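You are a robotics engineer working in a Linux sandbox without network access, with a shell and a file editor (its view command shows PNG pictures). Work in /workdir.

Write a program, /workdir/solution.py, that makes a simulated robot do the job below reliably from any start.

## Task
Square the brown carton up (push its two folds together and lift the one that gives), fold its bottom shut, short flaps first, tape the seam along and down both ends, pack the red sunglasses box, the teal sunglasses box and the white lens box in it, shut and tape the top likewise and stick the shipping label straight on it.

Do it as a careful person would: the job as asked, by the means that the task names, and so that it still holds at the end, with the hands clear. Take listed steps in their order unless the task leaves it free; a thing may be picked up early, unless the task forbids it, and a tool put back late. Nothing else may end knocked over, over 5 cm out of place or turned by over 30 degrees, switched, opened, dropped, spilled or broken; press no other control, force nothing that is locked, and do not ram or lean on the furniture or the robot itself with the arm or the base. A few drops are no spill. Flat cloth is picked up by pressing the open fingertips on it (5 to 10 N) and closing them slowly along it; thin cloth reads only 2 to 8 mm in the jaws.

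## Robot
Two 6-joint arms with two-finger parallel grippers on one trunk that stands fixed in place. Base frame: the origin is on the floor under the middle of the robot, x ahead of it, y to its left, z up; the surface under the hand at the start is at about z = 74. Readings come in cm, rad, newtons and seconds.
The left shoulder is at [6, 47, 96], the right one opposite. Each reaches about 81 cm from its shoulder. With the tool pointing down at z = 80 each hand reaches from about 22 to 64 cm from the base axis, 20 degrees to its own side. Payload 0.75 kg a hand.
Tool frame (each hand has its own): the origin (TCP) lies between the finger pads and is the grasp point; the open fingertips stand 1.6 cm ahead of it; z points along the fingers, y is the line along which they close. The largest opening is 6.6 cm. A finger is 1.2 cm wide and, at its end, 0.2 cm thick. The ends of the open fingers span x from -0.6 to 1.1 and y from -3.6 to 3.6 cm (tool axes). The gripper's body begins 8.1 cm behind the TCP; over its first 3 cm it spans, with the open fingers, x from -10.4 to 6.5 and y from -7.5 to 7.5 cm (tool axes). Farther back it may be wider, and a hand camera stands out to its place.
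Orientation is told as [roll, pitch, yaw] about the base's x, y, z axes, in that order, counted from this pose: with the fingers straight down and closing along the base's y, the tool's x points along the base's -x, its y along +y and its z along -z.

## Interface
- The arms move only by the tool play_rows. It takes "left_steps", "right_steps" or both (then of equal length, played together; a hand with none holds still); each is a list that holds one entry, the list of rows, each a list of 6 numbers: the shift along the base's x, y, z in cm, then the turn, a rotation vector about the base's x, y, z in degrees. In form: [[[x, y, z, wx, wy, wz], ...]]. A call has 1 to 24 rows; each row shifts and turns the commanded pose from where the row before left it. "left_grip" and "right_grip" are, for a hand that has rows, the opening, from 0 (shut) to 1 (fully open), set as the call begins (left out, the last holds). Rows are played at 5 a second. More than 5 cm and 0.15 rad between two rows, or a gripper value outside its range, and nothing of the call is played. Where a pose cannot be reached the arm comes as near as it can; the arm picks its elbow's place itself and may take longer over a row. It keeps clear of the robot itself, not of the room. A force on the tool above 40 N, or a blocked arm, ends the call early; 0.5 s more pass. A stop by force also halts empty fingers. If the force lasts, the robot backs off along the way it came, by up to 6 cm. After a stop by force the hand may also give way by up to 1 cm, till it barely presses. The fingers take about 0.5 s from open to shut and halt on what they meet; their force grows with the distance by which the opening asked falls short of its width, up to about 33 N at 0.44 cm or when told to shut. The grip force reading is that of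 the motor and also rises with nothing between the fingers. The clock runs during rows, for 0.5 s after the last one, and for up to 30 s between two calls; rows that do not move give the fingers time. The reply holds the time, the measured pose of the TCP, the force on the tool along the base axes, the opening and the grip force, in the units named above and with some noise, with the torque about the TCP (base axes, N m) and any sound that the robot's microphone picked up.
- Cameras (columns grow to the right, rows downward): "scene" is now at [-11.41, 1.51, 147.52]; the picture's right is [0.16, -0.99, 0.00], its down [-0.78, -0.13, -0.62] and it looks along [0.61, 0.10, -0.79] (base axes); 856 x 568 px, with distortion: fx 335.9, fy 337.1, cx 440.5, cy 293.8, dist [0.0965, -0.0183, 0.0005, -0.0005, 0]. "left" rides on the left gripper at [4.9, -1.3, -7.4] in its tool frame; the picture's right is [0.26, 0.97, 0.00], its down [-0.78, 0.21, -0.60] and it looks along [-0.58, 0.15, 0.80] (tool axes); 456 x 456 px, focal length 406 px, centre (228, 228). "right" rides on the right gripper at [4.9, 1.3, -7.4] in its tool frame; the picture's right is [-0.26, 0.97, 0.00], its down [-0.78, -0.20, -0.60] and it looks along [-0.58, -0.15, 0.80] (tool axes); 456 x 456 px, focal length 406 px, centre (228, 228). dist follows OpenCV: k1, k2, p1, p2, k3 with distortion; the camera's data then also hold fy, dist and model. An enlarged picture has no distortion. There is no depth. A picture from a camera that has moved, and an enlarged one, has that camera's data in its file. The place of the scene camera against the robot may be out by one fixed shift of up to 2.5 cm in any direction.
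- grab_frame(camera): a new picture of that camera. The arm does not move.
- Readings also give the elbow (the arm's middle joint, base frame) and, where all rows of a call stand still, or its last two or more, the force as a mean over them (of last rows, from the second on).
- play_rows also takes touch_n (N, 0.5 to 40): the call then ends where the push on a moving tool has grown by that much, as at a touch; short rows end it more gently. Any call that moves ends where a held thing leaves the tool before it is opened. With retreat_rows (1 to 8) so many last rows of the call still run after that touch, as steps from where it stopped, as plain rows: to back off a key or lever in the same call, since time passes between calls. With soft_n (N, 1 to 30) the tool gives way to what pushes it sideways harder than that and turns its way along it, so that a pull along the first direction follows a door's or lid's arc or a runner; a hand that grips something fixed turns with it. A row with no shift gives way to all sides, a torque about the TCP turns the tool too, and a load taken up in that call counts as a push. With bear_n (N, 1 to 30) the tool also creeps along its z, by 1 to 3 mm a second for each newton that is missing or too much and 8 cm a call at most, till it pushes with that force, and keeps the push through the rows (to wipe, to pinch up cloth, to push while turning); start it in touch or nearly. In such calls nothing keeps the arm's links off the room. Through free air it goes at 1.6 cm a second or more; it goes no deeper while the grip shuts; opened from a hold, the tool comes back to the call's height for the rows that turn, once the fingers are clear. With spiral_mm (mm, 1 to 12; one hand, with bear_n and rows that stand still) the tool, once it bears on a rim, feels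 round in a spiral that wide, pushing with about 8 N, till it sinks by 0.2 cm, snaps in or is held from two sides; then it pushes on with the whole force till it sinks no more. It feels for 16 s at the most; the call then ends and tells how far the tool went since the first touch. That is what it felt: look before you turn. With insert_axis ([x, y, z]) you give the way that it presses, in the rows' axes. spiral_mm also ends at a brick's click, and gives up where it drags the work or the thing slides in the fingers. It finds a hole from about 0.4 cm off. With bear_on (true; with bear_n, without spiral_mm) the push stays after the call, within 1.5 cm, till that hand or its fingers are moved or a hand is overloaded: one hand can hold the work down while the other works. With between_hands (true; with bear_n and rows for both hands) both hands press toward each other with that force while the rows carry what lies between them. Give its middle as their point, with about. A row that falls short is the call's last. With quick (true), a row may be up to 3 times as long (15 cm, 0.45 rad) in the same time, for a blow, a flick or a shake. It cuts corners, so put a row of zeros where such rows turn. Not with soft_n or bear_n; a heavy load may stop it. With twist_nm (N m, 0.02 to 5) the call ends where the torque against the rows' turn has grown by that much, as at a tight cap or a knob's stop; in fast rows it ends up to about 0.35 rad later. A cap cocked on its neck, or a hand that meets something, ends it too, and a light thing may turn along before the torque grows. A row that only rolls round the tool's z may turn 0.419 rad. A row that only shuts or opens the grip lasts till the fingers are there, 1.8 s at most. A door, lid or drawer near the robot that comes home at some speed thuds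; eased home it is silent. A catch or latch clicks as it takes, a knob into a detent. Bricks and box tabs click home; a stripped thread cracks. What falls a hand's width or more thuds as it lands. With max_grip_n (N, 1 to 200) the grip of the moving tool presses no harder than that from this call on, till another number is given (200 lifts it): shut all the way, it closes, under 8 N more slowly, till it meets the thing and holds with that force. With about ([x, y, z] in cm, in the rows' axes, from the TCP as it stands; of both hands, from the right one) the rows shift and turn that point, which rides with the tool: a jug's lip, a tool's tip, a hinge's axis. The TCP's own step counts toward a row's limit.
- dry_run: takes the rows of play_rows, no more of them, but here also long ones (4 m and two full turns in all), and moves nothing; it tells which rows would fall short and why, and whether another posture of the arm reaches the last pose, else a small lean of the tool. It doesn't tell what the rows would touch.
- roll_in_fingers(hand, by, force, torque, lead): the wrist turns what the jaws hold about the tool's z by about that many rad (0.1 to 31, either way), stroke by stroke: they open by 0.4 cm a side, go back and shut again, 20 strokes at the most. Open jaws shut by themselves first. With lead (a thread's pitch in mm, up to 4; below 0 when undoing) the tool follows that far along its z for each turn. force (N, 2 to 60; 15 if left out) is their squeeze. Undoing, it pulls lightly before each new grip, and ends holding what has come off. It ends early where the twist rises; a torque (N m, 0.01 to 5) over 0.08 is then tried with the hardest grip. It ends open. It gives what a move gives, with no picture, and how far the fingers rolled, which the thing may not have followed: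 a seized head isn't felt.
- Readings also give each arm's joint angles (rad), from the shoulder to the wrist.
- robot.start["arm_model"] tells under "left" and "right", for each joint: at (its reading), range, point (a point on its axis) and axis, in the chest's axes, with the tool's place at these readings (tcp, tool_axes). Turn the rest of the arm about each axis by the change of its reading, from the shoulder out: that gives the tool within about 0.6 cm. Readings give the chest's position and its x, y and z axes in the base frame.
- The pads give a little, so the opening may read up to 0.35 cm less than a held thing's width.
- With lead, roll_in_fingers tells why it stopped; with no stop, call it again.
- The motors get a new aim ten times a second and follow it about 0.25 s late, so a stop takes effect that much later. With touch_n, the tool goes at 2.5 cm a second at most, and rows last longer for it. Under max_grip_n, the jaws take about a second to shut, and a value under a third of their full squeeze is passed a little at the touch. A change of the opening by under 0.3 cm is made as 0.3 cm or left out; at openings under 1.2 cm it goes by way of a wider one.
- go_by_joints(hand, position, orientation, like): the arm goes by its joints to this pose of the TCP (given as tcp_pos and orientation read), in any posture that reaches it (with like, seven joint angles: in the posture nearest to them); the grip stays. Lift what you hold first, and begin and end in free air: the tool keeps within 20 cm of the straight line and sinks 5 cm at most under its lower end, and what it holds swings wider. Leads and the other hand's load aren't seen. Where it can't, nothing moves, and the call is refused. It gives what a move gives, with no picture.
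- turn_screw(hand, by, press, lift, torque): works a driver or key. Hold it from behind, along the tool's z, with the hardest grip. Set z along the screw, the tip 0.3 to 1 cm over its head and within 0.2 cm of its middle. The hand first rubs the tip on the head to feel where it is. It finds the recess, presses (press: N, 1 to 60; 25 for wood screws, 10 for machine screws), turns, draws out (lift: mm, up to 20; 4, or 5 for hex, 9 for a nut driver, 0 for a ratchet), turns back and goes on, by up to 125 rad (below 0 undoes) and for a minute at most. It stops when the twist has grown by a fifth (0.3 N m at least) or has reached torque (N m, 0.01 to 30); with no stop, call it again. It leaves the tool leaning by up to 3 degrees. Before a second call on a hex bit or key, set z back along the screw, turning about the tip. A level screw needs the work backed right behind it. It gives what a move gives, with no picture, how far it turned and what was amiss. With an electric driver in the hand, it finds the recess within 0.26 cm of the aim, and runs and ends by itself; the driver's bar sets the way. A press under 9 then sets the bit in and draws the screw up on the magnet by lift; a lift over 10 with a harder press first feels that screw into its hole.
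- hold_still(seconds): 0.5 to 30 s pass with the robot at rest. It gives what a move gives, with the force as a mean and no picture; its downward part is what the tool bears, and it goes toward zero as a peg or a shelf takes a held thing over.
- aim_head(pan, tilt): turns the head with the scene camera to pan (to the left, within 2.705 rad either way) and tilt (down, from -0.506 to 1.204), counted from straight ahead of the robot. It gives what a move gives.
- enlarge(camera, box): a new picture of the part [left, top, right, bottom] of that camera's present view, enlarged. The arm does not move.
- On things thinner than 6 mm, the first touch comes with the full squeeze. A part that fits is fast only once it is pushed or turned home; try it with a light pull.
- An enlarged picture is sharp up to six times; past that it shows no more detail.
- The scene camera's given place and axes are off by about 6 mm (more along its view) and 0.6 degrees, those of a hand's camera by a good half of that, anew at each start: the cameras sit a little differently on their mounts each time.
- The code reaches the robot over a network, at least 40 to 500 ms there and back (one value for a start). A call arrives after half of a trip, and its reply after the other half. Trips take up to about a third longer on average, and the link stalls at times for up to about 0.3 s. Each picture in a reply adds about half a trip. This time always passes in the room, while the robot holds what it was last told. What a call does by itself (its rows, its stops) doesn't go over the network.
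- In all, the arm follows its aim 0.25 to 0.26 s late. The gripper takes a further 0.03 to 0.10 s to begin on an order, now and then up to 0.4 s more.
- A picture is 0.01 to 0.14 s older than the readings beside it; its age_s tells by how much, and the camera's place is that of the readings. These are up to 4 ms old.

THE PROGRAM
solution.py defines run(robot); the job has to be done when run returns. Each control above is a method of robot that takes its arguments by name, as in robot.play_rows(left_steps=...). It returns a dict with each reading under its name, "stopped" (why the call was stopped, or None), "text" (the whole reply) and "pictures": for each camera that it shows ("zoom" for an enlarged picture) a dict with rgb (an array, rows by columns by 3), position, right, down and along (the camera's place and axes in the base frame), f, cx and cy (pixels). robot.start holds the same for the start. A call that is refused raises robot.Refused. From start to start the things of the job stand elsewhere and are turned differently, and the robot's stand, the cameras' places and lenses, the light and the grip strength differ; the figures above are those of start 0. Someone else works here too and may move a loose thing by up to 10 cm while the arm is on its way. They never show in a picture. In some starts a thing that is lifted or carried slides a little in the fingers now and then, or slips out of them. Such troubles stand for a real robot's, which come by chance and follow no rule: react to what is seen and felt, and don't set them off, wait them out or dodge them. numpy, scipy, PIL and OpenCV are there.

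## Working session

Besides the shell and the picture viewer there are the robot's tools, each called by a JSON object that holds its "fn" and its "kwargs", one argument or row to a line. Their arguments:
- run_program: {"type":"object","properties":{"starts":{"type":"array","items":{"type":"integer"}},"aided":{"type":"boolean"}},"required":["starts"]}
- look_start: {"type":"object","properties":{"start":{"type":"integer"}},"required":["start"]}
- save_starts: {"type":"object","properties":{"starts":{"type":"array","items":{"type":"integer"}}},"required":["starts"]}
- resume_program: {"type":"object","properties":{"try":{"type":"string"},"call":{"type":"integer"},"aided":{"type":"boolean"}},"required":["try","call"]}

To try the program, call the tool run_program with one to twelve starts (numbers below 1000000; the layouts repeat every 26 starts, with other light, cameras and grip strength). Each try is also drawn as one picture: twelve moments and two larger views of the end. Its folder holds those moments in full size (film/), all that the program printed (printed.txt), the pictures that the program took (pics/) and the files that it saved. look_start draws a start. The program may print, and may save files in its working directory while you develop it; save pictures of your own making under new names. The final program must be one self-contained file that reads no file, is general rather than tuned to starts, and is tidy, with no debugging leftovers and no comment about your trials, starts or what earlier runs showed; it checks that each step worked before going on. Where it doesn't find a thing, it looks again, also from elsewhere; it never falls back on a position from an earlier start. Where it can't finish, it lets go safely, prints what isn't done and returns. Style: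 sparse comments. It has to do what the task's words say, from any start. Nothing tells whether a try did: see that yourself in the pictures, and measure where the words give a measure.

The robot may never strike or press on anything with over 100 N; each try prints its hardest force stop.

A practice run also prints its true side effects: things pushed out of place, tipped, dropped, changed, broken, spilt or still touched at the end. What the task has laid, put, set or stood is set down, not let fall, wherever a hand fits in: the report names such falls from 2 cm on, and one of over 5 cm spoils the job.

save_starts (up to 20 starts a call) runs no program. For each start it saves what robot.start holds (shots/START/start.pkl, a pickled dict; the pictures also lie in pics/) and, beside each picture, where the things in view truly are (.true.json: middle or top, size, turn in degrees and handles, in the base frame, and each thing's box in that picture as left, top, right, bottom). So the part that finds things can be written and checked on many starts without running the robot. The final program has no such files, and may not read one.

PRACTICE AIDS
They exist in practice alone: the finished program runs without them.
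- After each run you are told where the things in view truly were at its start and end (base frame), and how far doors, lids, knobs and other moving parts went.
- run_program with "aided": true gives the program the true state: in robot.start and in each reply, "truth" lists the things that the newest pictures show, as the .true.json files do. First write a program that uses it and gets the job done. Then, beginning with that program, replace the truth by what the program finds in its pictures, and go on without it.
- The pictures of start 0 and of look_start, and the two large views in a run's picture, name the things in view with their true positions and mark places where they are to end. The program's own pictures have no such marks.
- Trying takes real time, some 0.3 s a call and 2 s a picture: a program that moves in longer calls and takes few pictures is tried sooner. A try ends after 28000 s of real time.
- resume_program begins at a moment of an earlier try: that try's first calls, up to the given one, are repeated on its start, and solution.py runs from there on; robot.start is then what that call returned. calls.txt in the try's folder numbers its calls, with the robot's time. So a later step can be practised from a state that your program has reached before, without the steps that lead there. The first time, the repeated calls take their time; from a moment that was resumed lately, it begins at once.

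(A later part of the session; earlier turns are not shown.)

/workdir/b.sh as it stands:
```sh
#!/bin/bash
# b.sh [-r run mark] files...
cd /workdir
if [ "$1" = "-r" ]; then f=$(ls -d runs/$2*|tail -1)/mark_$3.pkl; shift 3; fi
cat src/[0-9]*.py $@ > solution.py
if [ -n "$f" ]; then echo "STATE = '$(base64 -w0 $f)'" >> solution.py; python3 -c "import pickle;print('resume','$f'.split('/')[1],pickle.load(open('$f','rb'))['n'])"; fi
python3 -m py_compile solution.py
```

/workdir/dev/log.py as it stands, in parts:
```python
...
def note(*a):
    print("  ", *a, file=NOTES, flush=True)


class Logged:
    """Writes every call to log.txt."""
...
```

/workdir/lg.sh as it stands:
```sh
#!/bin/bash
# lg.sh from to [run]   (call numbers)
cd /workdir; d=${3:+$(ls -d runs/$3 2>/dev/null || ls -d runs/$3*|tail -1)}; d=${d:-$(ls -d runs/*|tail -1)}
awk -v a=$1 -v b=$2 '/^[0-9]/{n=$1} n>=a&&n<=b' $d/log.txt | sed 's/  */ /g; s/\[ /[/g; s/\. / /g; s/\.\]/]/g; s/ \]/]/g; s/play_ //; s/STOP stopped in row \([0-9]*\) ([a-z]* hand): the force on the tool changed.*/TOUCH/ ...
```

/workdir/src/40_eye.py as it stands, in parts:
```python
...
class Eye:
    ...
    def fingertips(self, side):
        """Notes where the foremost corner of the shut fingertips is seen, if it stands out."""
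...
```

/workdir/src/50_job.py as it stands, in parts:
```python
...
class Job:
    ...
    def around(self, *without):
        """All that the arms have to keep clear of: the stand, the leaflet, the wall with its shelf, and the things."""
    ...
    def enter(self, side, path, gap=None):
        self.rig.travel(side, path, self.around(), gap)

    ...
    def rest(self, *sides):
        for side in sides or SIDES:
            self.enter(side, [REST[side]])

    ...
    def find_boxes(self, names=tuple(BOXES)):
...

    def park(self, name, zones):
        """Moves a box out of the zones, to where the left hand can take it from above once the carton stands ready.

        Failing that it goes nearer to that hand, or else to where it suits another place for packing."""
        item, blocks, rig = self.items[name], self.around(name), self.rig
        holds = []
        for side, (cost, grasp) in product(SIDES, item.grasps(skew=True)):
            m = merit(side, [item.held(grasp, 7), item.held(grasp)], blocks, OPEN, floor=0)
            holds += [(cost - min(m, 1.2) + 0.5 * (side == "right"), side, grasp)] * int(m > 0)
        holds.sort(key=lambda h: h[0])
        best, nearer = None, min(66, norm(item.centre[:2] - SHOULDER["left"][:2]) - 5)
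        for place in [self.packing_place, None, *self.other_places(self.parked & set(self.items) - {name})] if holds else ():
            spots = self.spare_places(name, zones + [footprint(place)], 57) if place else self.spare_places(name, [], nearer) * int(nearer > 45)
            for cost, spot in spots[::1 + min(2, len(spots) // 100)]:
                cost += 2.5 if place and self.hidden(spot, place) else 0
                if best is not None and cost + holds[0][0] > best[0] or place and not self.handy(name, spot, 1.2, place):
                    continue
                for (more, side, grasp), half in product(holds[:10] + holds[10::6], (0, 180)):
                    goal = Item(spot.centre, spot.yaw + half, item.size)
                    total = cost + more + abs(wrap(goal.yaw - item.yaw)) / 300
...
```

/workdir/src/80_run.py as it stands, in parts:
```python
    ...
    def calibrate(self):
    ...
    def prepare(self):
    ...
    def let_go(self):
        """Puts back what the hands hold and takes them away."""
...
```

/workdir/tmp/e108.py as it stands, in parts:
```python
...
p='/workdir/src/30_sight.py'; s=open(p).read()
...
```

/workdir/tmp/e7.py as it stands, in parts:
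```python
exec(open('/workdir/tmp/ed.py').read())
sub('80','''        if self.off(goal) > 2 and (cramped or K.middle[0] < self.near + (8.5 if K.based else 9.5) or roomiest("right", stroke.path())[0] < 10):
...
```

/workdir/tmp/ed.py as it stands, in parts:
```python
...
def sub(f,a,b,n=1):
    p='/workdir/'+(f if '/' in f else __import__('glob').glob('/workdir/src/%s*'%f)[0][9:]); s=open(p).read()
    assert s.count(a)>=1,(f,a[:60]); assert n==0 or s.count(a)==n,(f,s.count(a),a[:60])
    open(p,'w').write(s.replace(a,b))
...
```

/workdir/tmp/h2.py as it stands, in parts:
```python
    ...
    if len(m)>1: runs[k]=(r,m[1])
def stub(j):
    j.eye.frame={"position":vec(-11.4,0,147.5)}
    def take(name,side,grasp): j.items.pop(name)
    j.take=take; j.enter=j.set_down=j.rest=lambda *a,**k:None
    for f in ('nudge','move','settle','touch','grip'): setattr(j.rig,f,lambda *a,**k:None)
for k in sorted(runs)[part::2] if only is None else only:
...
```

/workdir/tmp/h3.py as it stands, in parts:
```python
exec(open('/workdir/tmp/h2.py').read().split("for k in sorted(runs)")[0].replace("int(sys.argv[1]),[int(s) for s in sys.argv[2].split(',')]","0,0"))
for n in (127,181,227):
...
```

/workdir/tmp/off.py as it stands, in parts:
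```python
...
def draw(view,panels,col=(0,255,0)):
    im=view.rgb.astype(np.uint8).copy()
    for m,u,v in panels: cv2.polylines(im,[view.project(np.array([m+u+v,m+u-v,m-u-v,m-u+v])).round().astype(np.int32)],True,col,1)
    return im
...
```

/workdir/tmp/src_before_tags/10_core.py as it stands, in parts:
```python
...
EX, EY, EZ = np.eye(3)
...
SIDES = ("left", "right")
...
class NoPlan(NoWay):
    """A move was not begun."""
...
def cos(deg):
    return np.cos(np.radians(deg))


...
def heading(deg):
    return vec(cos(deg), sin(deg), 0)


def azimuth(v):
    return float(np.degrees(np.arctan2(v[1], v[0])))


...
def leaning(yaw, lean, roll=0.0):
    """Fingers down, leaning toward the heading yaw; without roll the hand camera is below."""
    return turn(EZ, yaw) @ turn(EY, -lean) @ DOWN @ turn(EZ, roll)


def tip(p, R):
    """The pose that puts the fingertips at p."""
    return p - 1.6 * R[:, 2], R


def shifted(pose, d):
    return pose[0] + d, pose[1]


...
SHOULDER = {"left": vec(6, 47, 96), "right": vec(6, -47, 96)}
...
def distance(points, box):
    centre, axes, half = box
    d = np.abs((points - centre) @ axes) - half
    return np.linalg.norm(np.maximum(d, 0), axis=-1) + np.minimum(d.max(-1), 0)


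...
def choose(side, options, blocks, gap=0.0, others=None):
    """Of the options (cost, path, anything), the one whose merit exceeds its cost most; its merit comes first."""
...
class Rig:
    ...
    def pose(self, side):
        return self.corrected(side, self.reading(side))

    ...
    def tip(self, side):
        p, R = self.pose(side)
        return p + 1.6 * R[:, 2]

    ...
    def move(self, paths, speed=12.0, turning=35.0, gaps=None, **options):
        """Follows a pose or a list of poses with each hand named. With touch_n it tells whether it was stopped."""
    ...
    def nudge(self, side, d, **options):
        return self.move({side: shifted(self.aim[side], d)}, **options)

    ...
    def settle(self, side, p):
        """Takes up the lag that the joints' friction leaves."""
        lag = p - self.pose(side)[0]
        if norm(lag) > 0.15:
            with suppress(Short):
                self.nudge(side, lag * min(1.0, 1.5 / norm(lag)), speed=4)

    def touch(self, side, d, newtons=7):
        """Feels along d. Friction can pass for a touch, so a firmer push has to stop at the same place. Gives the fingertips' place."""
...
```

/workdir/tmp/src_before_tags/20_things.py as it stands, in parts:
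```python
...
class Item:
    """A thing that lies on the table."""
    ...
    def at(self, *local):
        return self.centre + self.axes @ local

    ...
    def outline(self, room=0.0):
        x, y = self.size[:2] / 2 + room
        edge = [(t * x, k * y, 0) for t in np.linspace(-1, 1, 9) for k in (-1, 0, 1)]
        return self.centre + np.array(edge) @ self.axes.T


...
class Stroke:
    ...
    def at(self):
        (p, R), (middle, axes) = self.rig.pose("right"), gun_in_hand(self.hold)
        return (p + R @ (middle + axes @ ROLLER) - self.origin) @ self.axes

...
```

```bash
cd /workdir && cat > tmp/e8.py <<'EOF'
exec(open('/workdir/tmp/ed.py').read())
sub('50','''    def park(self, name, zones):''','''    def draw_near(self, name):
        """Drags a box that no hand can take toward the left arm, under two fingertips."""
        item, blocks, rig, plans = self.items[name], self.around(name), self.rig, []
        top, nearer = item.at(0, 0, item.size[2] / 2), azimuth(SHOULDER["left"] - item.centre)
        for side, aside, far in product(SIDES, range(-90, 91, 30), (10, 6)):
            way = far * heading(nearer + aside)
            swept = np.vstack([item.outline() + t * way for t in (0.3, 0.65, 1)])
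            room = min(3, swept[:, 0].min() - self.near, self.edge - swept[:, 1].max(), *(distance(swept, b).min() for b in blocks))
            options = [(lean / 80, [tip(p, leaning(azimuth(top - SHOULDER[side]), lean, roll)) for p in (top + 6 * EZ, top, top + way)])
                       for lean, roll in product((15, 30, 45, 60), (0, 180))]
            suits, path = choose(side, options, blocks, 2.5)
            plans += [(room / 2 + min(suits, 1) + far * cos(aside) / 5, side, path)] * int(min(room, suits) > 0)
        if not plans:
            raise NoPlan("no hand gets at the %s box" % name)
        _, side, path = max(plans, key=lambda p: p[0])
        note("draw", name, side, path[1][0], path[2][0])
        self.enter(side, path, 2.5)
        rig.move({side: shifted(path[1], 2 * EZ)}, speed=8)
        rig.settle(side, path[1][0] + 2 * EZ)
        rig.touch(side, -4 * EZ)
        rig.move({side: [shifted(rig.pose(side), t * (path[2][0] - path[1][0]) - 1.2 * EZ) for t in (0, 1)]}, speed=4)
        rig.nudge(side, 8 * EZ)
        self.rest(side)

    def park(self, name, zones):''')
sub('50','''        holds.sort(key=lambda h: h[0])
''','''        if not holds:
            return self.draw_near(name)
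        holds.sort(key=lambda h: h[0])
''')
sub('50',"- {name})] if holds else ():","- {name})]:")
sub('50',"Failing that it goes nearer to that hand, or else to where it suits another place for packing.","Failing that it goes nearer to that hand, or else to where it suits another place for packing.")
EOF
python3 tmp/e8.py
python3 - <<'EOF'
s=open('/workdir/tmp/h2.py').read()
s=s.replace("def stub(j):","def stub(j):\n    dn=j.draw_near\n    def draw(name):\n        dn(name); n=[x for x in N if x[0]=='draw'][-1]; it=j.items[name]; j.items[name]=Item(it.centre+n[4]-n[3],it.yaw,it.size); out.append('D'+name[0]+n[2][0])\n    j.draw_near=draw")
open('/workdir/tmp/h2.py','w').write(s)
EOF
export OMP_NUM_THREADS=1; (timeout 560 python3 tmp/h2.py 0 0,1,2,3,5,7 > tmp/h2a.txt 2>&1 &); timeout 560 python3 tmp/h2.py 1 0,1,2,3,5,7 > tmp/h2b.txt 2>&1; sleep 15; cat tmp/h2a.txt tmp/h2b.txt | wc -l; cat tmp/h2a.txt tmp/h2b.txt | grep -v -E "P \[.\] [trw~ ]*(drag )?\| R[012]\.. T[012]\.. W[01]\.. " | cut -c1-200; sed -n '/def touch/,/def settle/p;/def settle/,/^$/p' src/10_core.py
```

```text
156
10 1 edge 36 near 26 P [0] r Dwl w drag | R2.0 T1.9 W1.4 5s
5 1 edge 46 near 30 P [0] Dwl w drag | R2.0 T1.6 W0.9 4s
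5 2 edge 46 near 30 P [0] Dwl w drag | R2.0 T1.6 W0.9 4s
5 3 edge 46 near 30 P [0] t Dwl w drag | R2.0 T1.6 W0.9 5s
5 5 edge 46 near 30 P [0] Dwl w drag | R2.0 T1.6 W0.9 3s
7 3 edge 45 near 25 P [0] Dwl w drag | R2.0 T2.0 W1.3 4s
    def settle(self, side, p):
        """Takes up the lag that the joints' friction leaves."""
        lag = p - self.pose(side)[0]
        if norm(lag) > 0.15:
            with suppress(Short):
                self.nudge(side, lag * min(1.0, 1.5 / norm(lag)), speed=4)

    def touch(self, side, d, newtons=7):
        """Feels along d. Friction can pass for a touch, so a firmer push has to stop at the same place. Gives the fingertips' place."""
        end, way, last = self.tip(side) + d, unit(d), None
        for _ in range(12):
            left = (end - self.tip(side)) @ way
            if left < 0.1:
                return None
            try:
                stopped = self.nudge(side, (left + 0.6 + (last is not None)) * way, speed=2, touch_n=newtons + 5 * (last is not None))
            except Short:
                return None
            if last is not None and (self.tip(side) - last) @ way < 0.25:
                if not stopped:
                    self.nudge(side, -way * max(0, (self.aim[side][0] - self.pose(side)[0]) @ way - 0.5), speed=4)
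                break
            if stopped or last is not None:
                last = self.tip(side)
        return self.tip(side)

    def hop(self, side, q, halvings=3):
        p, R = reached(side, q - self.offsets[side])
        like = np.radians(np.insert((q - self.offsets[side]) * SENSE[side], 2, 0))
        try:
            self.state = self.robot.go_by_joints(hand=side, position=p.tolist(), like=like.tolist(),
                                                 orientation=Rotation.from_matrix(R @ DOWN).as_euler("xyz").tolist())
        except self.robot.Refused as refusal:
            if not halvings:
                raise Trouble(str(refusal))
            self.hop(side, (self.joints(side) + q) / 2, halvings - 1)
            return self.hop(side, q, halvings - 1)
        if self.state["stopped"]:
            raise self.mishap(self.state["stopped"])
        self.order[side] = p, R
        self.lost.discard(side)

    def travel(self, side, path, blocks, gap=None):
        """Goes through free air to the first pose of a path, in a posture that can follow the whole of it."""
        for _ in range(2):
            try:
                return self.route(side, path, blocks, gap)
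            except NoWay:
                q = self.joints(side)
                q[1:3] += max(0, 40 - q[2]) * vec(-0.6, 1)
                self.hop(side, np.clip(q, LIMITS[:, 0] + 8, LIMITS[:, 1] - 8))
        self.route(side, path, blocks, gap)

    def route(self, side, path, blocks, gap):
        other = self.balls(SIDES[side == "left"])

        def free(q):
            return clearance(self.balls(side, reached(side, q), gap, True), blocks, other)

        for _ in range(3):
            pose = self.pose(side)
            ways = [2.5 * way for way in (0 * EZ, EZ, -pose[1][:, 2])]
            rooms = [clearance(self.balls(side, shifted(pose, 2 * way), None, True), blocks, other) for way in ways]
            if rooms[0] > 1.2 or max(rooms) < rooms[0] + 0.5:
                break
            self.nudge(side, ways[int(np.argmax(rooms))], speed=8)
        now = self.joints(side)
        room, goal = roomiest(side, path)
        for q in postures(side, *path[0])[0]:
            if q[4] * now[4] > 0 and margin(side, path, q)[0] >= min(room, 20):
                goal = q
        gap = self.gap(side) if gap is None else gap
        if gap < self.gap(side) - 0.3 or gap > self.gap(side) + 0.3 and free(now) > 1:
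            self.grip(side, gap)

        def length(a, b):
            return np.abs((b - a) * [1.6, 1.6, 1.4, 1, 1, 0.8]).max() + 1e-6

        def rooms_along(route):
            for a, b in zip([now] + route, route):
                t = 0.0
                while t < 1:
                    room = free(a + t * (b - a))
                    yield room
                    t += np.clip(1.5 * room, 2, 7) / length(a, b)

        def raised(q, yaw, reach):
            return np.r_[yaw, postures(side, SHOULDER[side] + vec(reach, 0, 12), DOWN)[0][0][1:3], q[3:]]

        def lifted(q, height):
            p, R = reached(side, q)
            return min((q + wrap(c - q) for c in postures(side, p + height * EZ, R)[0]), key=lambda c: np.abs(c - q).sum())

        routes = [[goal]] if goal[4] * now[4] > 0 else []
        for height in (4, 8) if routes else ():
            route = [lifted(now, height), lifted(goal, height), goal]
            routes += [route] * all((LIMITS[:, 0] + 3 < q).all() and (q < LIMITS[:, 1] - 3).all() for q in route)
        for reach in (42, 34, 26):
            up, down = raised(now, now[0], reach), raised(goal, goal[0], reach)
            if goal[4] * now[4] > 0:
                routes += [[down, goal], [up, goal], [up, down, goal]]
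            routes += [[up, raised(now, now[0] / 3, reach), raised(goal, now[0] / 3, reach), down, goal]]
        needed = min(3.0, free(now) - 0.3, free(goal) - 0.3)
        dice, fixed, score, best = np.random.default_rng(0), len(routes), min(needed, 0), None
        for i in range(fixed + 200):
            if i >= fixed:
                via = np.linspace(now, goal, 5)[1:4:2] + dice.normal(size=(2, 6)) * (14, 12, 12, 25, 12, 25)
                routes.append([*np.clip(via, LIMITS[:, 0] + 8, LIMITS[:, 1] - 8), goal])
            least = needed
            for room in rooms_along(routes[i]):
                least = min(least, room)
                if least < score:
                    break
            else:
                score, best = least, routes[i]
            if best and (score >= needed or i >= fixed - 1 and score > 1):
                break
        if not best:
            raise NoWay("no free way for the %s arm" % side)
        route, poses = best, []
        pace = dict(speed=10, turning=20) if len(self.load[side]) else dict(speed=24, turning=42)
        for a, b in zip([now] + route, route):
            if a[4] * b[4] > 0 and min(abs(a[4]), abs(b[4])) > 12:
                poses += [reached(side, q) for q in np.linspace(a, b, int(length(a, b) / 7) + 2)[1:]]
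                continue
            if poses:
                self.move({side: poses}, **pace)
            poses = []
            self.hop(side, b)
        self.move({side: poses + [path[0]]}, **pace)
        if gap > self.gap(side) + 0.3:
            self.grip(side, gap)
        astray = not len(self.load[side]) and norm(self.reading(side)[0] - self.order[side][0]) > 2
        if (side in self.lost or astray) and free(goal) > 1.5:
            self.hop(side, goal)
```

```bash
cd /workdir && cat > dev/lab2.py <<'EOF'


def run(robot):
    j = Job(Logged(robot))
    j.calibrate()
    j.prepare()
    for name in ("white", "red"):
        j.find_boxes()
        was = j.items[name]
        try:
            j.draw_near(name)
        except Trouble as t:
            print(name, t)
            j.let_go()
        j.find_boxes()
        now = j.items[name]
        print(name, was.centre.round(1), round(was.yaw), "->", now.centre.round(1), round(now.yaw), now.size)
EOF
./b.sh dev/log.py dev/lab2.py
```

```text
(no output)
```

{"fn": "run_program", "kwargs": {
  "starts": [10,5,16,2]
}}

```text
start 10: the program ran to its end; ended at 242 s after 143 calls; force stops 0; side effects: none; picture: runs/109_start10/film.png
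truly, at the start (base frame, cm): brown carton middle [41.5, -16.8, 74.2], turned -64.0 degrees; red sunglasses box middle [39.6, 10.4, 76.1], turned 24.0 degrees; brown carton inside top [37.5, -18.7, 82.8], turned -64.0 degrees; teal sunglasses box middle [40.3, 24.4, 76.1], turned 176.0 degrees; white lens box middle [60.5, 2.2, 76.0], turned 22.0 degrees; shipping label middle [62.9, 14.1, 81.5], turned -83.0 degrees; brown carton left wall middle [40.0, -13.6, 74.9], turned to 2.0 degrees (shut 90.0, open 0.0); brown carton left bottom flap middle [31.9, -17.5, 74.9], turned to 0.0 degrees (shut 90.0, open 0.0); brown carton front bottom flap middle [33.1, -20.9, 74.2], turned to 0.0 degrees (shut 90.0, open 0.0); brown carton left top flap middle [48.1, -9.7, 74.9], turned to 0.0 degrees (shut 90.0, open 0.0); brown carton front top flap middle [50.0, -12.7, 74.2], turned to 0.0 degrees (shut 90.0, open 0.0); brown carton back wall middle [48.9, -32.1, 75.2], turned to 178.0 degrees (shut 90.0, open 0.0); brown carton back bottom flap middle [40.5, -36.1, 75.2], turned to 0.0 degrees (shut 90.0, open 0.0); brown carton back top flap middle [57.4, -28.0, 75.2], turned to 0.0 degrees (shut 90.0, open 0.0); label feeder middle [65.5, 14.4, 77.7], turned -83.0 degrees; red tape gun middle [49.2, -54.6, 76.9], turned 16.0 degrees
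truly, at the end (base frame, cm): brown carton middle [41.5, -16.8, 74.2], turned -64.0 degrees; red sunglasses box middle [44.8, 13.6, 76.1], turned 26.0 degrees; brown carton inside top [37.5, -18.7, 82.8], turned -64.0 degrees; teal sunglasses box middle [40.3, 24.4, 76.1], turned 176.0 degrees; white lens box middle [60.8, 2.5, 76.0], turned 22.0 degrees; shipping label middle [62.9, 14.1, 81.5], turned -83.0 degrees; brown carton back bottom flap middle [40.5, -36.1, 75.2], turned to 0.0 degrees (shut 90.0, open 0.0); red tape gun middle [49.2, -54.6, 76.9], turned 16.0 degrees; brown carton back wall middle [48.9, -32.1, 75.2], turned to 178.0 degrees (shut 90.0, open 0.0)
truly, parts that move: brown carton left wall turns from 90 (shut) to 0 (open) degrees: 2 at the start, 2 to 2 on the way, 2 at the end; brown carton left bottom flap turns from 90 (shut) to 0 (open) degrees: 0 at the start, 0 to 0 on the way, 0 at the end; brown carton front bottom flap turns from 90 (shut) to 0 (open) degrees: 0 at the start, 0 to 0 on the way, 0 at the end; brown carton left top flap turns from 90 (shut) to 0 (open) degrees: 0 at the start, 0 to 0 on the way, 0 at the end; brown carton front top flap turns from 90 (shut) to 0 (open) degrees: 0 at the start, 0 to 0 on the way, 0 at the end; brown carton back wall turns from 90 (shut) to 0 (open) degrees: 178 at the start, 178 to 178 on the way, 178 at the end; brown carton back bottom flap turns from 90 (shut) to 0 (open) degrees: 0 at the start, 0 to 0 on the way, 0 at the end; brown carton back top flap turns from 90 (shut) to 0 (open) degrees: 0 at the start, 0 to 0 on the way, 0 at the end
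white a pose is out of reach
white [61.4  2.5 76. ] 22 -> [61.6  2.8 76. ] 22 [7. 5. 4.]
red [40.5 10.5 76.1] 25 -> [45.6 13.8 76.1] 27 [16.   5.4  4.2]

start 5: the program ran to its end; ended at 310 s after 141 calls; force stops 0; side effects: none; picture: runs/109_start5/film.png
truly, at the start (base frame, cm): brown carton middle [49.9, -6.0, 74.2], turned -90.0 degrees; red sunglasses box middle [38.6, 12.4, 76.1], turned -156.0 degrees; brown carton inside top [45.4, -6.0, 82.8], turned -90.0 degrees; teal sunglasses box middle [40.8, 28.2, 76.1], turned 39.0 degrees; white lens box middle [66.0, 11.1, 76.0], turned -141.0 degrees; shipping label middle [65.9, 24.0, 81.5], turned -90.0 degrees; brown carton left bottom flap middle [40.9, -2.5, 74.9], turned to 0.0 degrees (shut 90.0, open 0.0); brown carton front bottom flap middle [40.5, -6.0, 74.2], turned to 0.0 degrees (shut 90.0, open 0.0); brown carton left wall middle [49.9, -2.5, 74.9], turned to 2.0 degrees (shut 90.0, open 0.0); brown carton back bottom flap middle [40.5, -23.0, 75.2], turned to 0.0 degrees (shut 90.0, open 0.0); brown carton right bottom flap middle [40.9, -26.5, 74.5], turned to -0.0 degrees (shut 90.0, open 0.0); label feeder middle [68.5, 24.0, 77.7], turned -90.0 degrees; brown carton back wall middle [49.9, -23.0, 75.2], turned to 178.0 degrees (shut 90.0, open 0.0); brown carton left top flap middle [58.9, -2.5, 74.9], turned to 0.0 degrees (shut 90.0, open 0.0); brown carton front top flap middle [59.3, -6.0, 74.2], turned to 0.0 degrees (shut 90.0, open 0.0); brown carton back top flap middle [59.3, -23.0, 75.2], turned to 0.0 degrees (shut 90.0, open 0.0)
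truly, at the end (base frame, cm): red sunglasses box middle [46.0, 18.5, 76.1], turned -155.0 degrees; brown carton inside top [45.4, -6.0, 82.8], turned -90.0 degrees; teal sunglasses box middle [40.8, 28.2, 76.1], turned 39.0 degrees; white lens box middle [57.8, 10.8, 76.0], turned -140.0 degrees; shipping label middle [65.9, 24.0, 81.5], turned -90.0 degrees; red tape gun middle [52.3, -47.1, 76.9], turned 10.0 degrees; brown carton right bottom flap middle [40.9, -26.5, 74.5], turned to -0.0 degrees (shut 90.0, open 0.0)
truly, parts that move: brown carton left bottom flap turns from 90 (shut) to 0 (open) degrees: 0 at the start, 0 to 0 on the way, 0 at the end; brown carton front bottom flap turns from 90 (shut) to 0 (open) degrees: 0 at the start, 0 to 0 on the way, 0 at the end; brown carton left wall turns from 90 (shut) to 0 (open) degrees: 2 at the start, 2 to 2 on the way, 2 at the end; brown carton back bottom flap turns from 90 (shut) to 0 (open) degrees: 0 at the start, 0 to 0 on the way, 0 at the end; brown carton right bottom flap turns from 90 (shut) to 0 (open) degrees: -0 at the start, -0 to -0 on the way, -0 at the end; brown carton back wall turns from 90 (shut) to 0 (open) degrees: 178 at the start, 178 to 178 on the way, 178 at the end; brown carton left top flap turns from 90 (shut) to 0 (open) degrees: 0 at the start, 0 to 0 on the way, 0 at the end; brown carton front top flap turns from 90 (shut) to 0 (open) degrees: 0 at the start, 0 to 0 on the way, 0 at the end
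white [66.  11.2 76. ] 39 -> [57.8 10.8 76. ] 40 [7. 5. 4.]
red [38.7 12.1 76.1] 25 -> [45.9 18.3 76.1] 26 [16.   5.4  4.2]

start 16: the program ran to its end; ended at 287 s after 142 calls; force stops 0; side effects: none; picture: runs/109_start16/film.png
truly, at the start (base frame, cm): red sunglasses box middle [35.2, -4.5, 76.1], turned 25.0 degrees; brown carton inside top [35.4, -26.0, 82.8], turned -90.0 degrees; teal sunglasses box middle [33.2, 14.0, 76.1], turned -87.0 degrees; white lens box middle [60.0, -8.6, 76.0], turned 116.0 degrees; shipping label middle [55.9, 4.0, 81.5], turned -90.0 degrees; brown carton back wall middle [39.9, -43.0, 75.2], turned to 178.0 degrees (shut 90.0, open 0.0); brown carton left wall middle [39.9, -22.5, 74.9], turned to 2.0 degrees (shut 90.0, open 0.0); brown carton front bottom flap middle [30.5, -26.0, 74.2], turned to 0.0 degrees (shut 90.0, open 0.0); brown carton back bottom flap middle [30.5, -43.0, 75.2], turned to 0.0 degrees (shut 90.0, open 0.0); brown carton left bottom flap middle [30.9, -22.5, 74.9], turned to 0.0 degrees (shut 90.0, open 0.0); brown carton front top flap middle [49.3, -26.0, 74.2], turned to 0.0 degrees (shut 90.0, open 0.0); brown carton back top flap middle [49.3, -43.0, 75.2], turned to 0.0 degrees (shut 90.0, open 0.0); brown carton left top flap middle [48.9, -22.5, 74.9], turned to 0.0 degrees (shut 90.0, open 0.0); label feeder middle [58.5, 4.0, 77.7], turned -90.0 degrees; red tape gun middle [42.3, -67.1, 76.9], turned 10.0 degrees; carton leaflet middle [77.3, -34.5, 87.3], turned -90.0 degrees
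truly, at the end (base frame, cm): brown carton middle [40.0, -26.3, 74.2], turned -91.0 degrees; red sunglasses box middle [38.6, 0.0, 76.1], turned 25.0 degrees; brown carton inside top [35.5, -26.2, 82.8], turned -91.0 degrees; teal sunglasses box middle [33.2, 14.0, 76.1], turned -87.0 degrees; white lens box middle [51.6, -10.6, 76.0], turned 116.0 degrees; shipping label middle [55.9, 4.0, 81.5], turned -90.0 degrees; brown carton back bottom flap middle [30.3, -43.1, 75.2], turned to 0.0 degrees (shut 90.0, open 0.0); brown carton back wall middle [39.7, -43.3, 75.2], turned to 178.0 degrees (shut 90.0, open 0.0); red tape gun middle [42.3, -67.1, 76.9], turned 10.0 degrees; brown carton back top flap middle [49.0, -43.5, 75.2], turned to 0.0 degrees (shut 90.0, open 0.0); brown carton front bottom flap middle [30.6, -26.1, 74.2], turned to 0.0 degrees (shut 90.0, open 0.0); brown carton left bottom flap middle [31.1, -22.6, 74.9], turned to 0.0 degrees (shut 90.0, open 0.0)
truly, parts that move: brown carton back wall turns from 90 (shut) to 0 (open) degrees: 178 at the start, 178 to 178 on the way, 178 at the end; brown carton left wall turns from 90 (shut) to 0 (open) degrees: 2 at the start, 2 to 2 on the way, 2 at the end; brown carton front bottom flap turns from 90 (shut) to 0 (open) degrees: 0 at the start, 0 to 0 on the way, 0 at the end; brown carton back bottom flap turns from 90 (shut) to 0 (open) degrees: 0 at the start, 0 to 0 on the way, 0 at the end; brown carton left bottom flap turns from 90 (shut) to 0 (open) degrees: 0 at the start, 0 to 0 on the way, 0 at the end; brown carton front top flap turns from 90 (shut) to 0 (open) degrees: 0 at the start, 0 to 0 on the way, 0 at the end; brown carton back top flap turns from 90 (shut) to 0 (open)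 degrees: 0 at the start, 0 to 0 on the way, 0 at the end; brown carton left top flap turns from 90 (shut) to 0 (open) degrees: 0 at the start, 0 to 0 on the way, 0 at the end
white [60.2 -8.2 76. ] -63 -> [ 51.7 -10.2  76. ] -64 [7. 5. 4.]
red [35.3 -4.2 76.1] 25 -> [38.6  0.3 76.1] 26 [16.   5.4  4.2]

start 2: the program ran to its end; ended at 293 s after 140 calls; force stops 0; side effects: none; picture: runs/109_start2/film.png
truly, at the start (base frame, cm): red sunglasses box middle [45.2, 10.1, 76.1], turned 15.0 degrees; brown carton inside top [47.2, -18.4, 82.8], turned -101.0 degrees; teal sunglasses box middle [38.7, 22.8, 76.1], turned 147.0 degrees; white lens box middle [49.7, -1.1, 76.0], turned 169.0 degrees; shipping label middle [64.7, 10.0, 81.5], turned -74.0 degrees; brown carton back bottom flap middle [39.2, -34.2, 75.2], turned to 0.0 degrees (shut 90.0, open 0.0); brown carton back wall middle [48.4, -35.9, 75.2], turned to 178.0 degrees (shut 90.0, open 0.0); brown carton front bottom flap middle [42.4, -17.5, 74.2], turned to 0.0 degrees (shut 90.0, open 0.0); brown carton left bottom flap middle [43.4, -14.1, 74.9], turned to 0.0 degrees (shut 90.0, open 0.0); brown carton right bottom flap middle [38.9, -37.7, 74.5], turned to -0.0 degrees (shut 90.0, open 0.0); brown carton left wall middle [52.2, -15.8, 74.9], turned to 2.0 degrees (shut 90.0, open 0.0); brown carton back top flap middle [57.6, -37.7, 75.2], turned to 0.0 degrees (shut 90.0, open 0.0); brown carton front top flap middle [60.8, -21.0, 74.2], turned to 0.0 degrees (shut 90.0, open 0.0); brown carton left top flap middle [61.1, -17.5, 74.9], turned to 0.0 degrees (shut 90.0, open 0.0); red tape gun middle [47.7, -55.5, 76.9], turned 5.0 degrees; carton leaflet middle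 [79.6, -33.8, 87.3], turned -94.0 degrees
truly, at the end (base frame, cm): brown carton middle [51.6, -19.3, 74.2], turned -101.0 degrees; red sunglasses box middle [36.2, 7.0, 76.1], turned 14.0 degrees; brown carton inside top [47.2, -18.4, 82.8], turned -101.0 degrees; teal sunglasses box middle [38.7, 22.8, 76.1], turned 147.0 degrees; white lens box middle [44.7, 0.4, 76.0], turned 169.0 degrees; shipping label middle [64.7, 10.0, 81.5], turned -74.0 degrees; brown carton right bottom flap middle [38.9, -37.7, 74.5], turned to -0.0 degrees (shut 90.0, open 0.0); red tape gun middle [47.7, -55.5, 76.9], turned 5.0 degrees; brown carton back bottom flap middle [39.2, -34.2, 75.2], turned to 0.0 degrees (shut 90.0, open 0.0); brown carton back wall middle [48.4, -35.9, 75.2], turned to 178.0 degrees (shut 90.0, open 0.0)
truly, parts that move: brown carton back bottom flap turns from 90 (shut) to 0 (open) degrees: 0 at the start, 0 to 0 on the way, 0 at the end; brown carton back wall turns from 90 (shut) to 0 (open) degrees: 178 at the start, 178 to 178 on the way, 178 at the end; brown carton front bottom flap turns from 90 (shut) to 0 (open) degrees: 0 at the start, 0 to 0 on the way, 0 at the end; brown carton left bottom flap turns from 90 (shut) to 0 (open) degrees: 0 at the start, 0 to 0 on the way, 0 at the end; brown carton right bottom flap turns from 90 (shut) to 0 (open) degrees: -0 at the start, -0 to -0 on the way, -0 at the end; brown carton left wall turns from 90 (shut) to 0 (open) degrees: 2 at the start, 2 to 2 on the way, 2 at the end; brown carton back top flap turns from 90 (shut) to 0 (open) degrees: 0 at the start, 0 to 0 on the way, 0 at the end; brown carton front top flap turns from 90 (shut) to 0 (open) degrees: 0 at the start, 0 to 0 on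 the way, 0 at the end
white [49.8 -0.7 76. ] -9 -> [44.9  0.8 76. ] -10 [7. 5. 4.]
red [45.3 10.6 76.1] 16 -> [36.4  7.5 76.1] 14 [16.   5.4  4.2]
```

```bash
cd /workdir && W=130 ./lg.sh 100 130 109_start10; cat runs/109_start10/printed.txt | tail -20; grep -n "def draw_near" -A60 src/50_job.py
```

```text
100 R d[0.1 0.3 8] tip[37.8 -52.9 81] F[-1 -0 -2] g0.0 
101 R d[-11.5 1.8 24.5] tip[27 -51.1 105.9] F[-0 -0 -2] g0.0 
102 go_by {hand: right} R d[0 0 0] tip[26.6 -51.1 106.1] F[2 -1 1] g0.0 
103 grab_ {camera: scene} 
104 enlar {camera: scene} 
105 enlar {camera: scene} 
106 enlar {camera: scene} 
107 {right_grip: 0.38} R d[0 -0 -0] tip[26.5 -51.1 106] F[1 -1 0] g2.5 
108 R d[34.5 51.5 -23.6] tip[61.4 0.6 82] F[-6 -5 2] g2.5 
109 R d[0 -0.1 -4] tip[61.6 0.8 78.7] F[1 1 1] g2.5 
110 R d[0.1 0.3 0.5] tip[61.6 0.8 78.6] F[-7 -6 1] g2.5 
111 {touch_n: 7} R d[0 -0.1 -4.6] tip[61.8 1 78.1] F[2 2 3] g2.5 TOUCH
112 {touch_n: 12} R d[0 -0 -5.1] tip[62.4 1.5 78.1] F[2 2 8] g2.5 
 TEXT right hand out of reach, approached as far as the arm can: row 10 (row 10: joint 2 at its end (1 is at the shoulder); short 
113 R d[-9.3 1.1 -1.2] tip[62.4 1.6 78] F[4 2 12] g2.5 
 TEXT right hand out of reach, approached as far as the arm can: row 2 (row 2: joint 2 at its end (1 is at the shoulder); short by
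114 {left_grip: 0.45} L d[0 0 -0] tip[27.2 52.2 105.6] F[-0 -1 -1] g3.0 
115 {right_grip: 0.68} R d[0 -0 0] tip[62.6 1.5 78] F[3 3 13] g4.5 
116 L d[-0 0 0] tip[27.1 52.2 105.6] F[-0 0 -0] g3.0 
117 R d[-1.4 -1.3 1.6] tip[60.8 0 77.9] F[5 4 9] g4.5 
118 R d[-0 0 2.5] tip[60.2 -0.5 77.8] F[4 4 1] g4.5 
119 R d[-0 0 2.5] tip[59.9 -0.7 78.7] F[3 4 -2] g4.5 
120 R d[-33.8 -50.7 22.2] tip[26 -51.4 104.3] F[5 -1 1] g4.5 
121 go_by {hand: right} R d[0 0 0] tip[26.3 -51.1 105.5] F[0 0 -2] g4.5 
122 grab_ {camera: scene} 
123 enlar {camera: scene} 
124 enlar {camera: scene} 
125 enlar {camera: scene} 
126 grab_ {camera: scene} 
127 enlar {camera: scene} 
128 enlar {camera: scene} 
129 enlar {camera: scene} 
130 {left_grip: 0.38} L d[0 0 -0] tip[27.1 52.2 105.6] F[-0 -1 -0] g2.5 
white a pose is out of reach
white [61.4  2.5 76. ] 22 -> [61.6  2.8 76. ] 22 [7. 5. 4.]
red [40.5 10.5 76.1] 25 -> [45.6 13.8 76.1] 27 [16.   5.4  4.2]
226:    def draw_near(self, name):
227-        """Drags a box that no hand can take toward the left arm, under two fingertips."""
228-        item, blocks, rig, plans = self.items[name], self.around(name), self.rig, []
229-        top, nearer = item.at(0, 0, item.size[2] / 2), azimuth(SHOULDER["left"] - item.centre)
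230-        for side, aside, far in product(SIDES, range(-90, 91, 30), (10, 6)):
231-            way = far * heading(nearer + aside)
232-            swept = np.vstack([item.outline() + t * way for t in (0.3, 0.65, 1)])
233-            room = min(3, swept[:, 0].min() - self.near, self.edge - swept[:, 1].max(), *(distance(swept, b).min() for b in blocks))
234-            options = [(lean / 80, [tip(p, leaning(azimuth(top - SHOULDER[side]), lean, roll)) for p in (top + 6 * EZ, top, top + way)])
235-                       for lean, roll in product((15, 30, 45, 60), (0, 180))]
236-            suits, path = choose(side, options, blocks, 2.5)
237-            plans += [(room / 2 + min(suits, 1) + far * cos(aside) / 5, side, path)] * int(min(room, suits) > 0)
238-        if not plans:
239-            raise NoPlan("no hand gets at the %s box" % name)
240-        _, side, path = max(plans, key=lambda p: p[0])
241-        note("draw", name, side, path[1][0], path[2][0])
242-        self.enter(side, path, 2.5)
243-        rig.move({side: shifted(path[1], 2 * EZ)}, speed=8)
244-        rig.settle(side, path[1][0] + 2 * EZ)
245-        rig.touch(side, -4 * EZ)
246-        rig.move({side: [shifted(rig.pose(side), t * (path[2][0] - path[1][0]) - 1.2 * EZ) for t in (0, 1)]}, speed=4)
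247-        rig.nudge(side, 8 * EZ)
248-        self.rest(side)
249-
250-    def park(self, name, zones):
251-        """Moves a box out of the zones, to where the left hand can take it from above once the carton stands ready.
252-
253-        Failing that it goes nearer to that hand, or else to where it suits another place for packing."""
254-        item, blocks, rig = self.items[name], self.around(name), self.rig
255-        holds = []
256-        for side, (cost, grasp) in product(SIDES, item.grasps(skew=True)):
257-            m = merit(side, [item.held(grasp, 7), item.held(grasp)], blocks, OPEN, floor=0)
258-            holds += [(cost - min(m, 1.2) + 0.5 * (side == "right"), side, grasp)] * int(m > 0)
259-        if not holds:
260-            return self.draw_near(name)
261-        holds.sort(key=lambda h: h[0])
262-        best, nearer = None, min(66, norm(item.centre[:2] - SHOULDER["left"][:2]) - 5)
263-        for place in [self.packing_place, None, *self.other_places(self.parked & set(self.items) - {name})]:
264-            spots = self.spare_places(name, zones + [footprint(place)], 57) if place else self.spare_places(name, [], nearer) * int(nearer > 45)
265-            for cost, spot in spots[::1 + min(2, len(spots) // 100)]:
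266-                cost += 2.5 if place and self.hidden(spot, place) else 0
267-                if best is not None and cost + holds[0][0] > best[0] or place and not self.handy(name, spot, 1.2, place):
268-                    continue
269-                for (more, side, grasp), half in product(holds[:10] + holds[10::6], (0, 180)):
270-                    goal = Item(spot.centre, spot.yaw + half, item.size)
271-                    total = cost + more + abs(wrap(goal.yaw - item.yaw)) / 300
272-                    if (best is None or total < best[0]) and merit(side, [goal.held(grasp, 7), goal.held(grasp)], blocks, OPEN, floor=0.5) > 0.5:
273-                        best = total, side, grasp, goal
274-            if best:
275-                break
276-        else:
277-            raise NoPlan("no room for the %s box" % name)
278-        _, side, grasp, goal = best
279-        note("park", name, side, goal.centre, goal.yaw, place and (place.middle, place.yaw))
280-        self.take(name, side, grasp)
281-        self.enter(side, [goal.held(grasp, 7), goal.held(grasp)])
282-        self.set_down(side, goal.held(grasp))
283-        rig.nudge(side, 8 * EZ)
284-        self.items[name] = goal
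285-        if place:
286-            self.parked.add(name)
```

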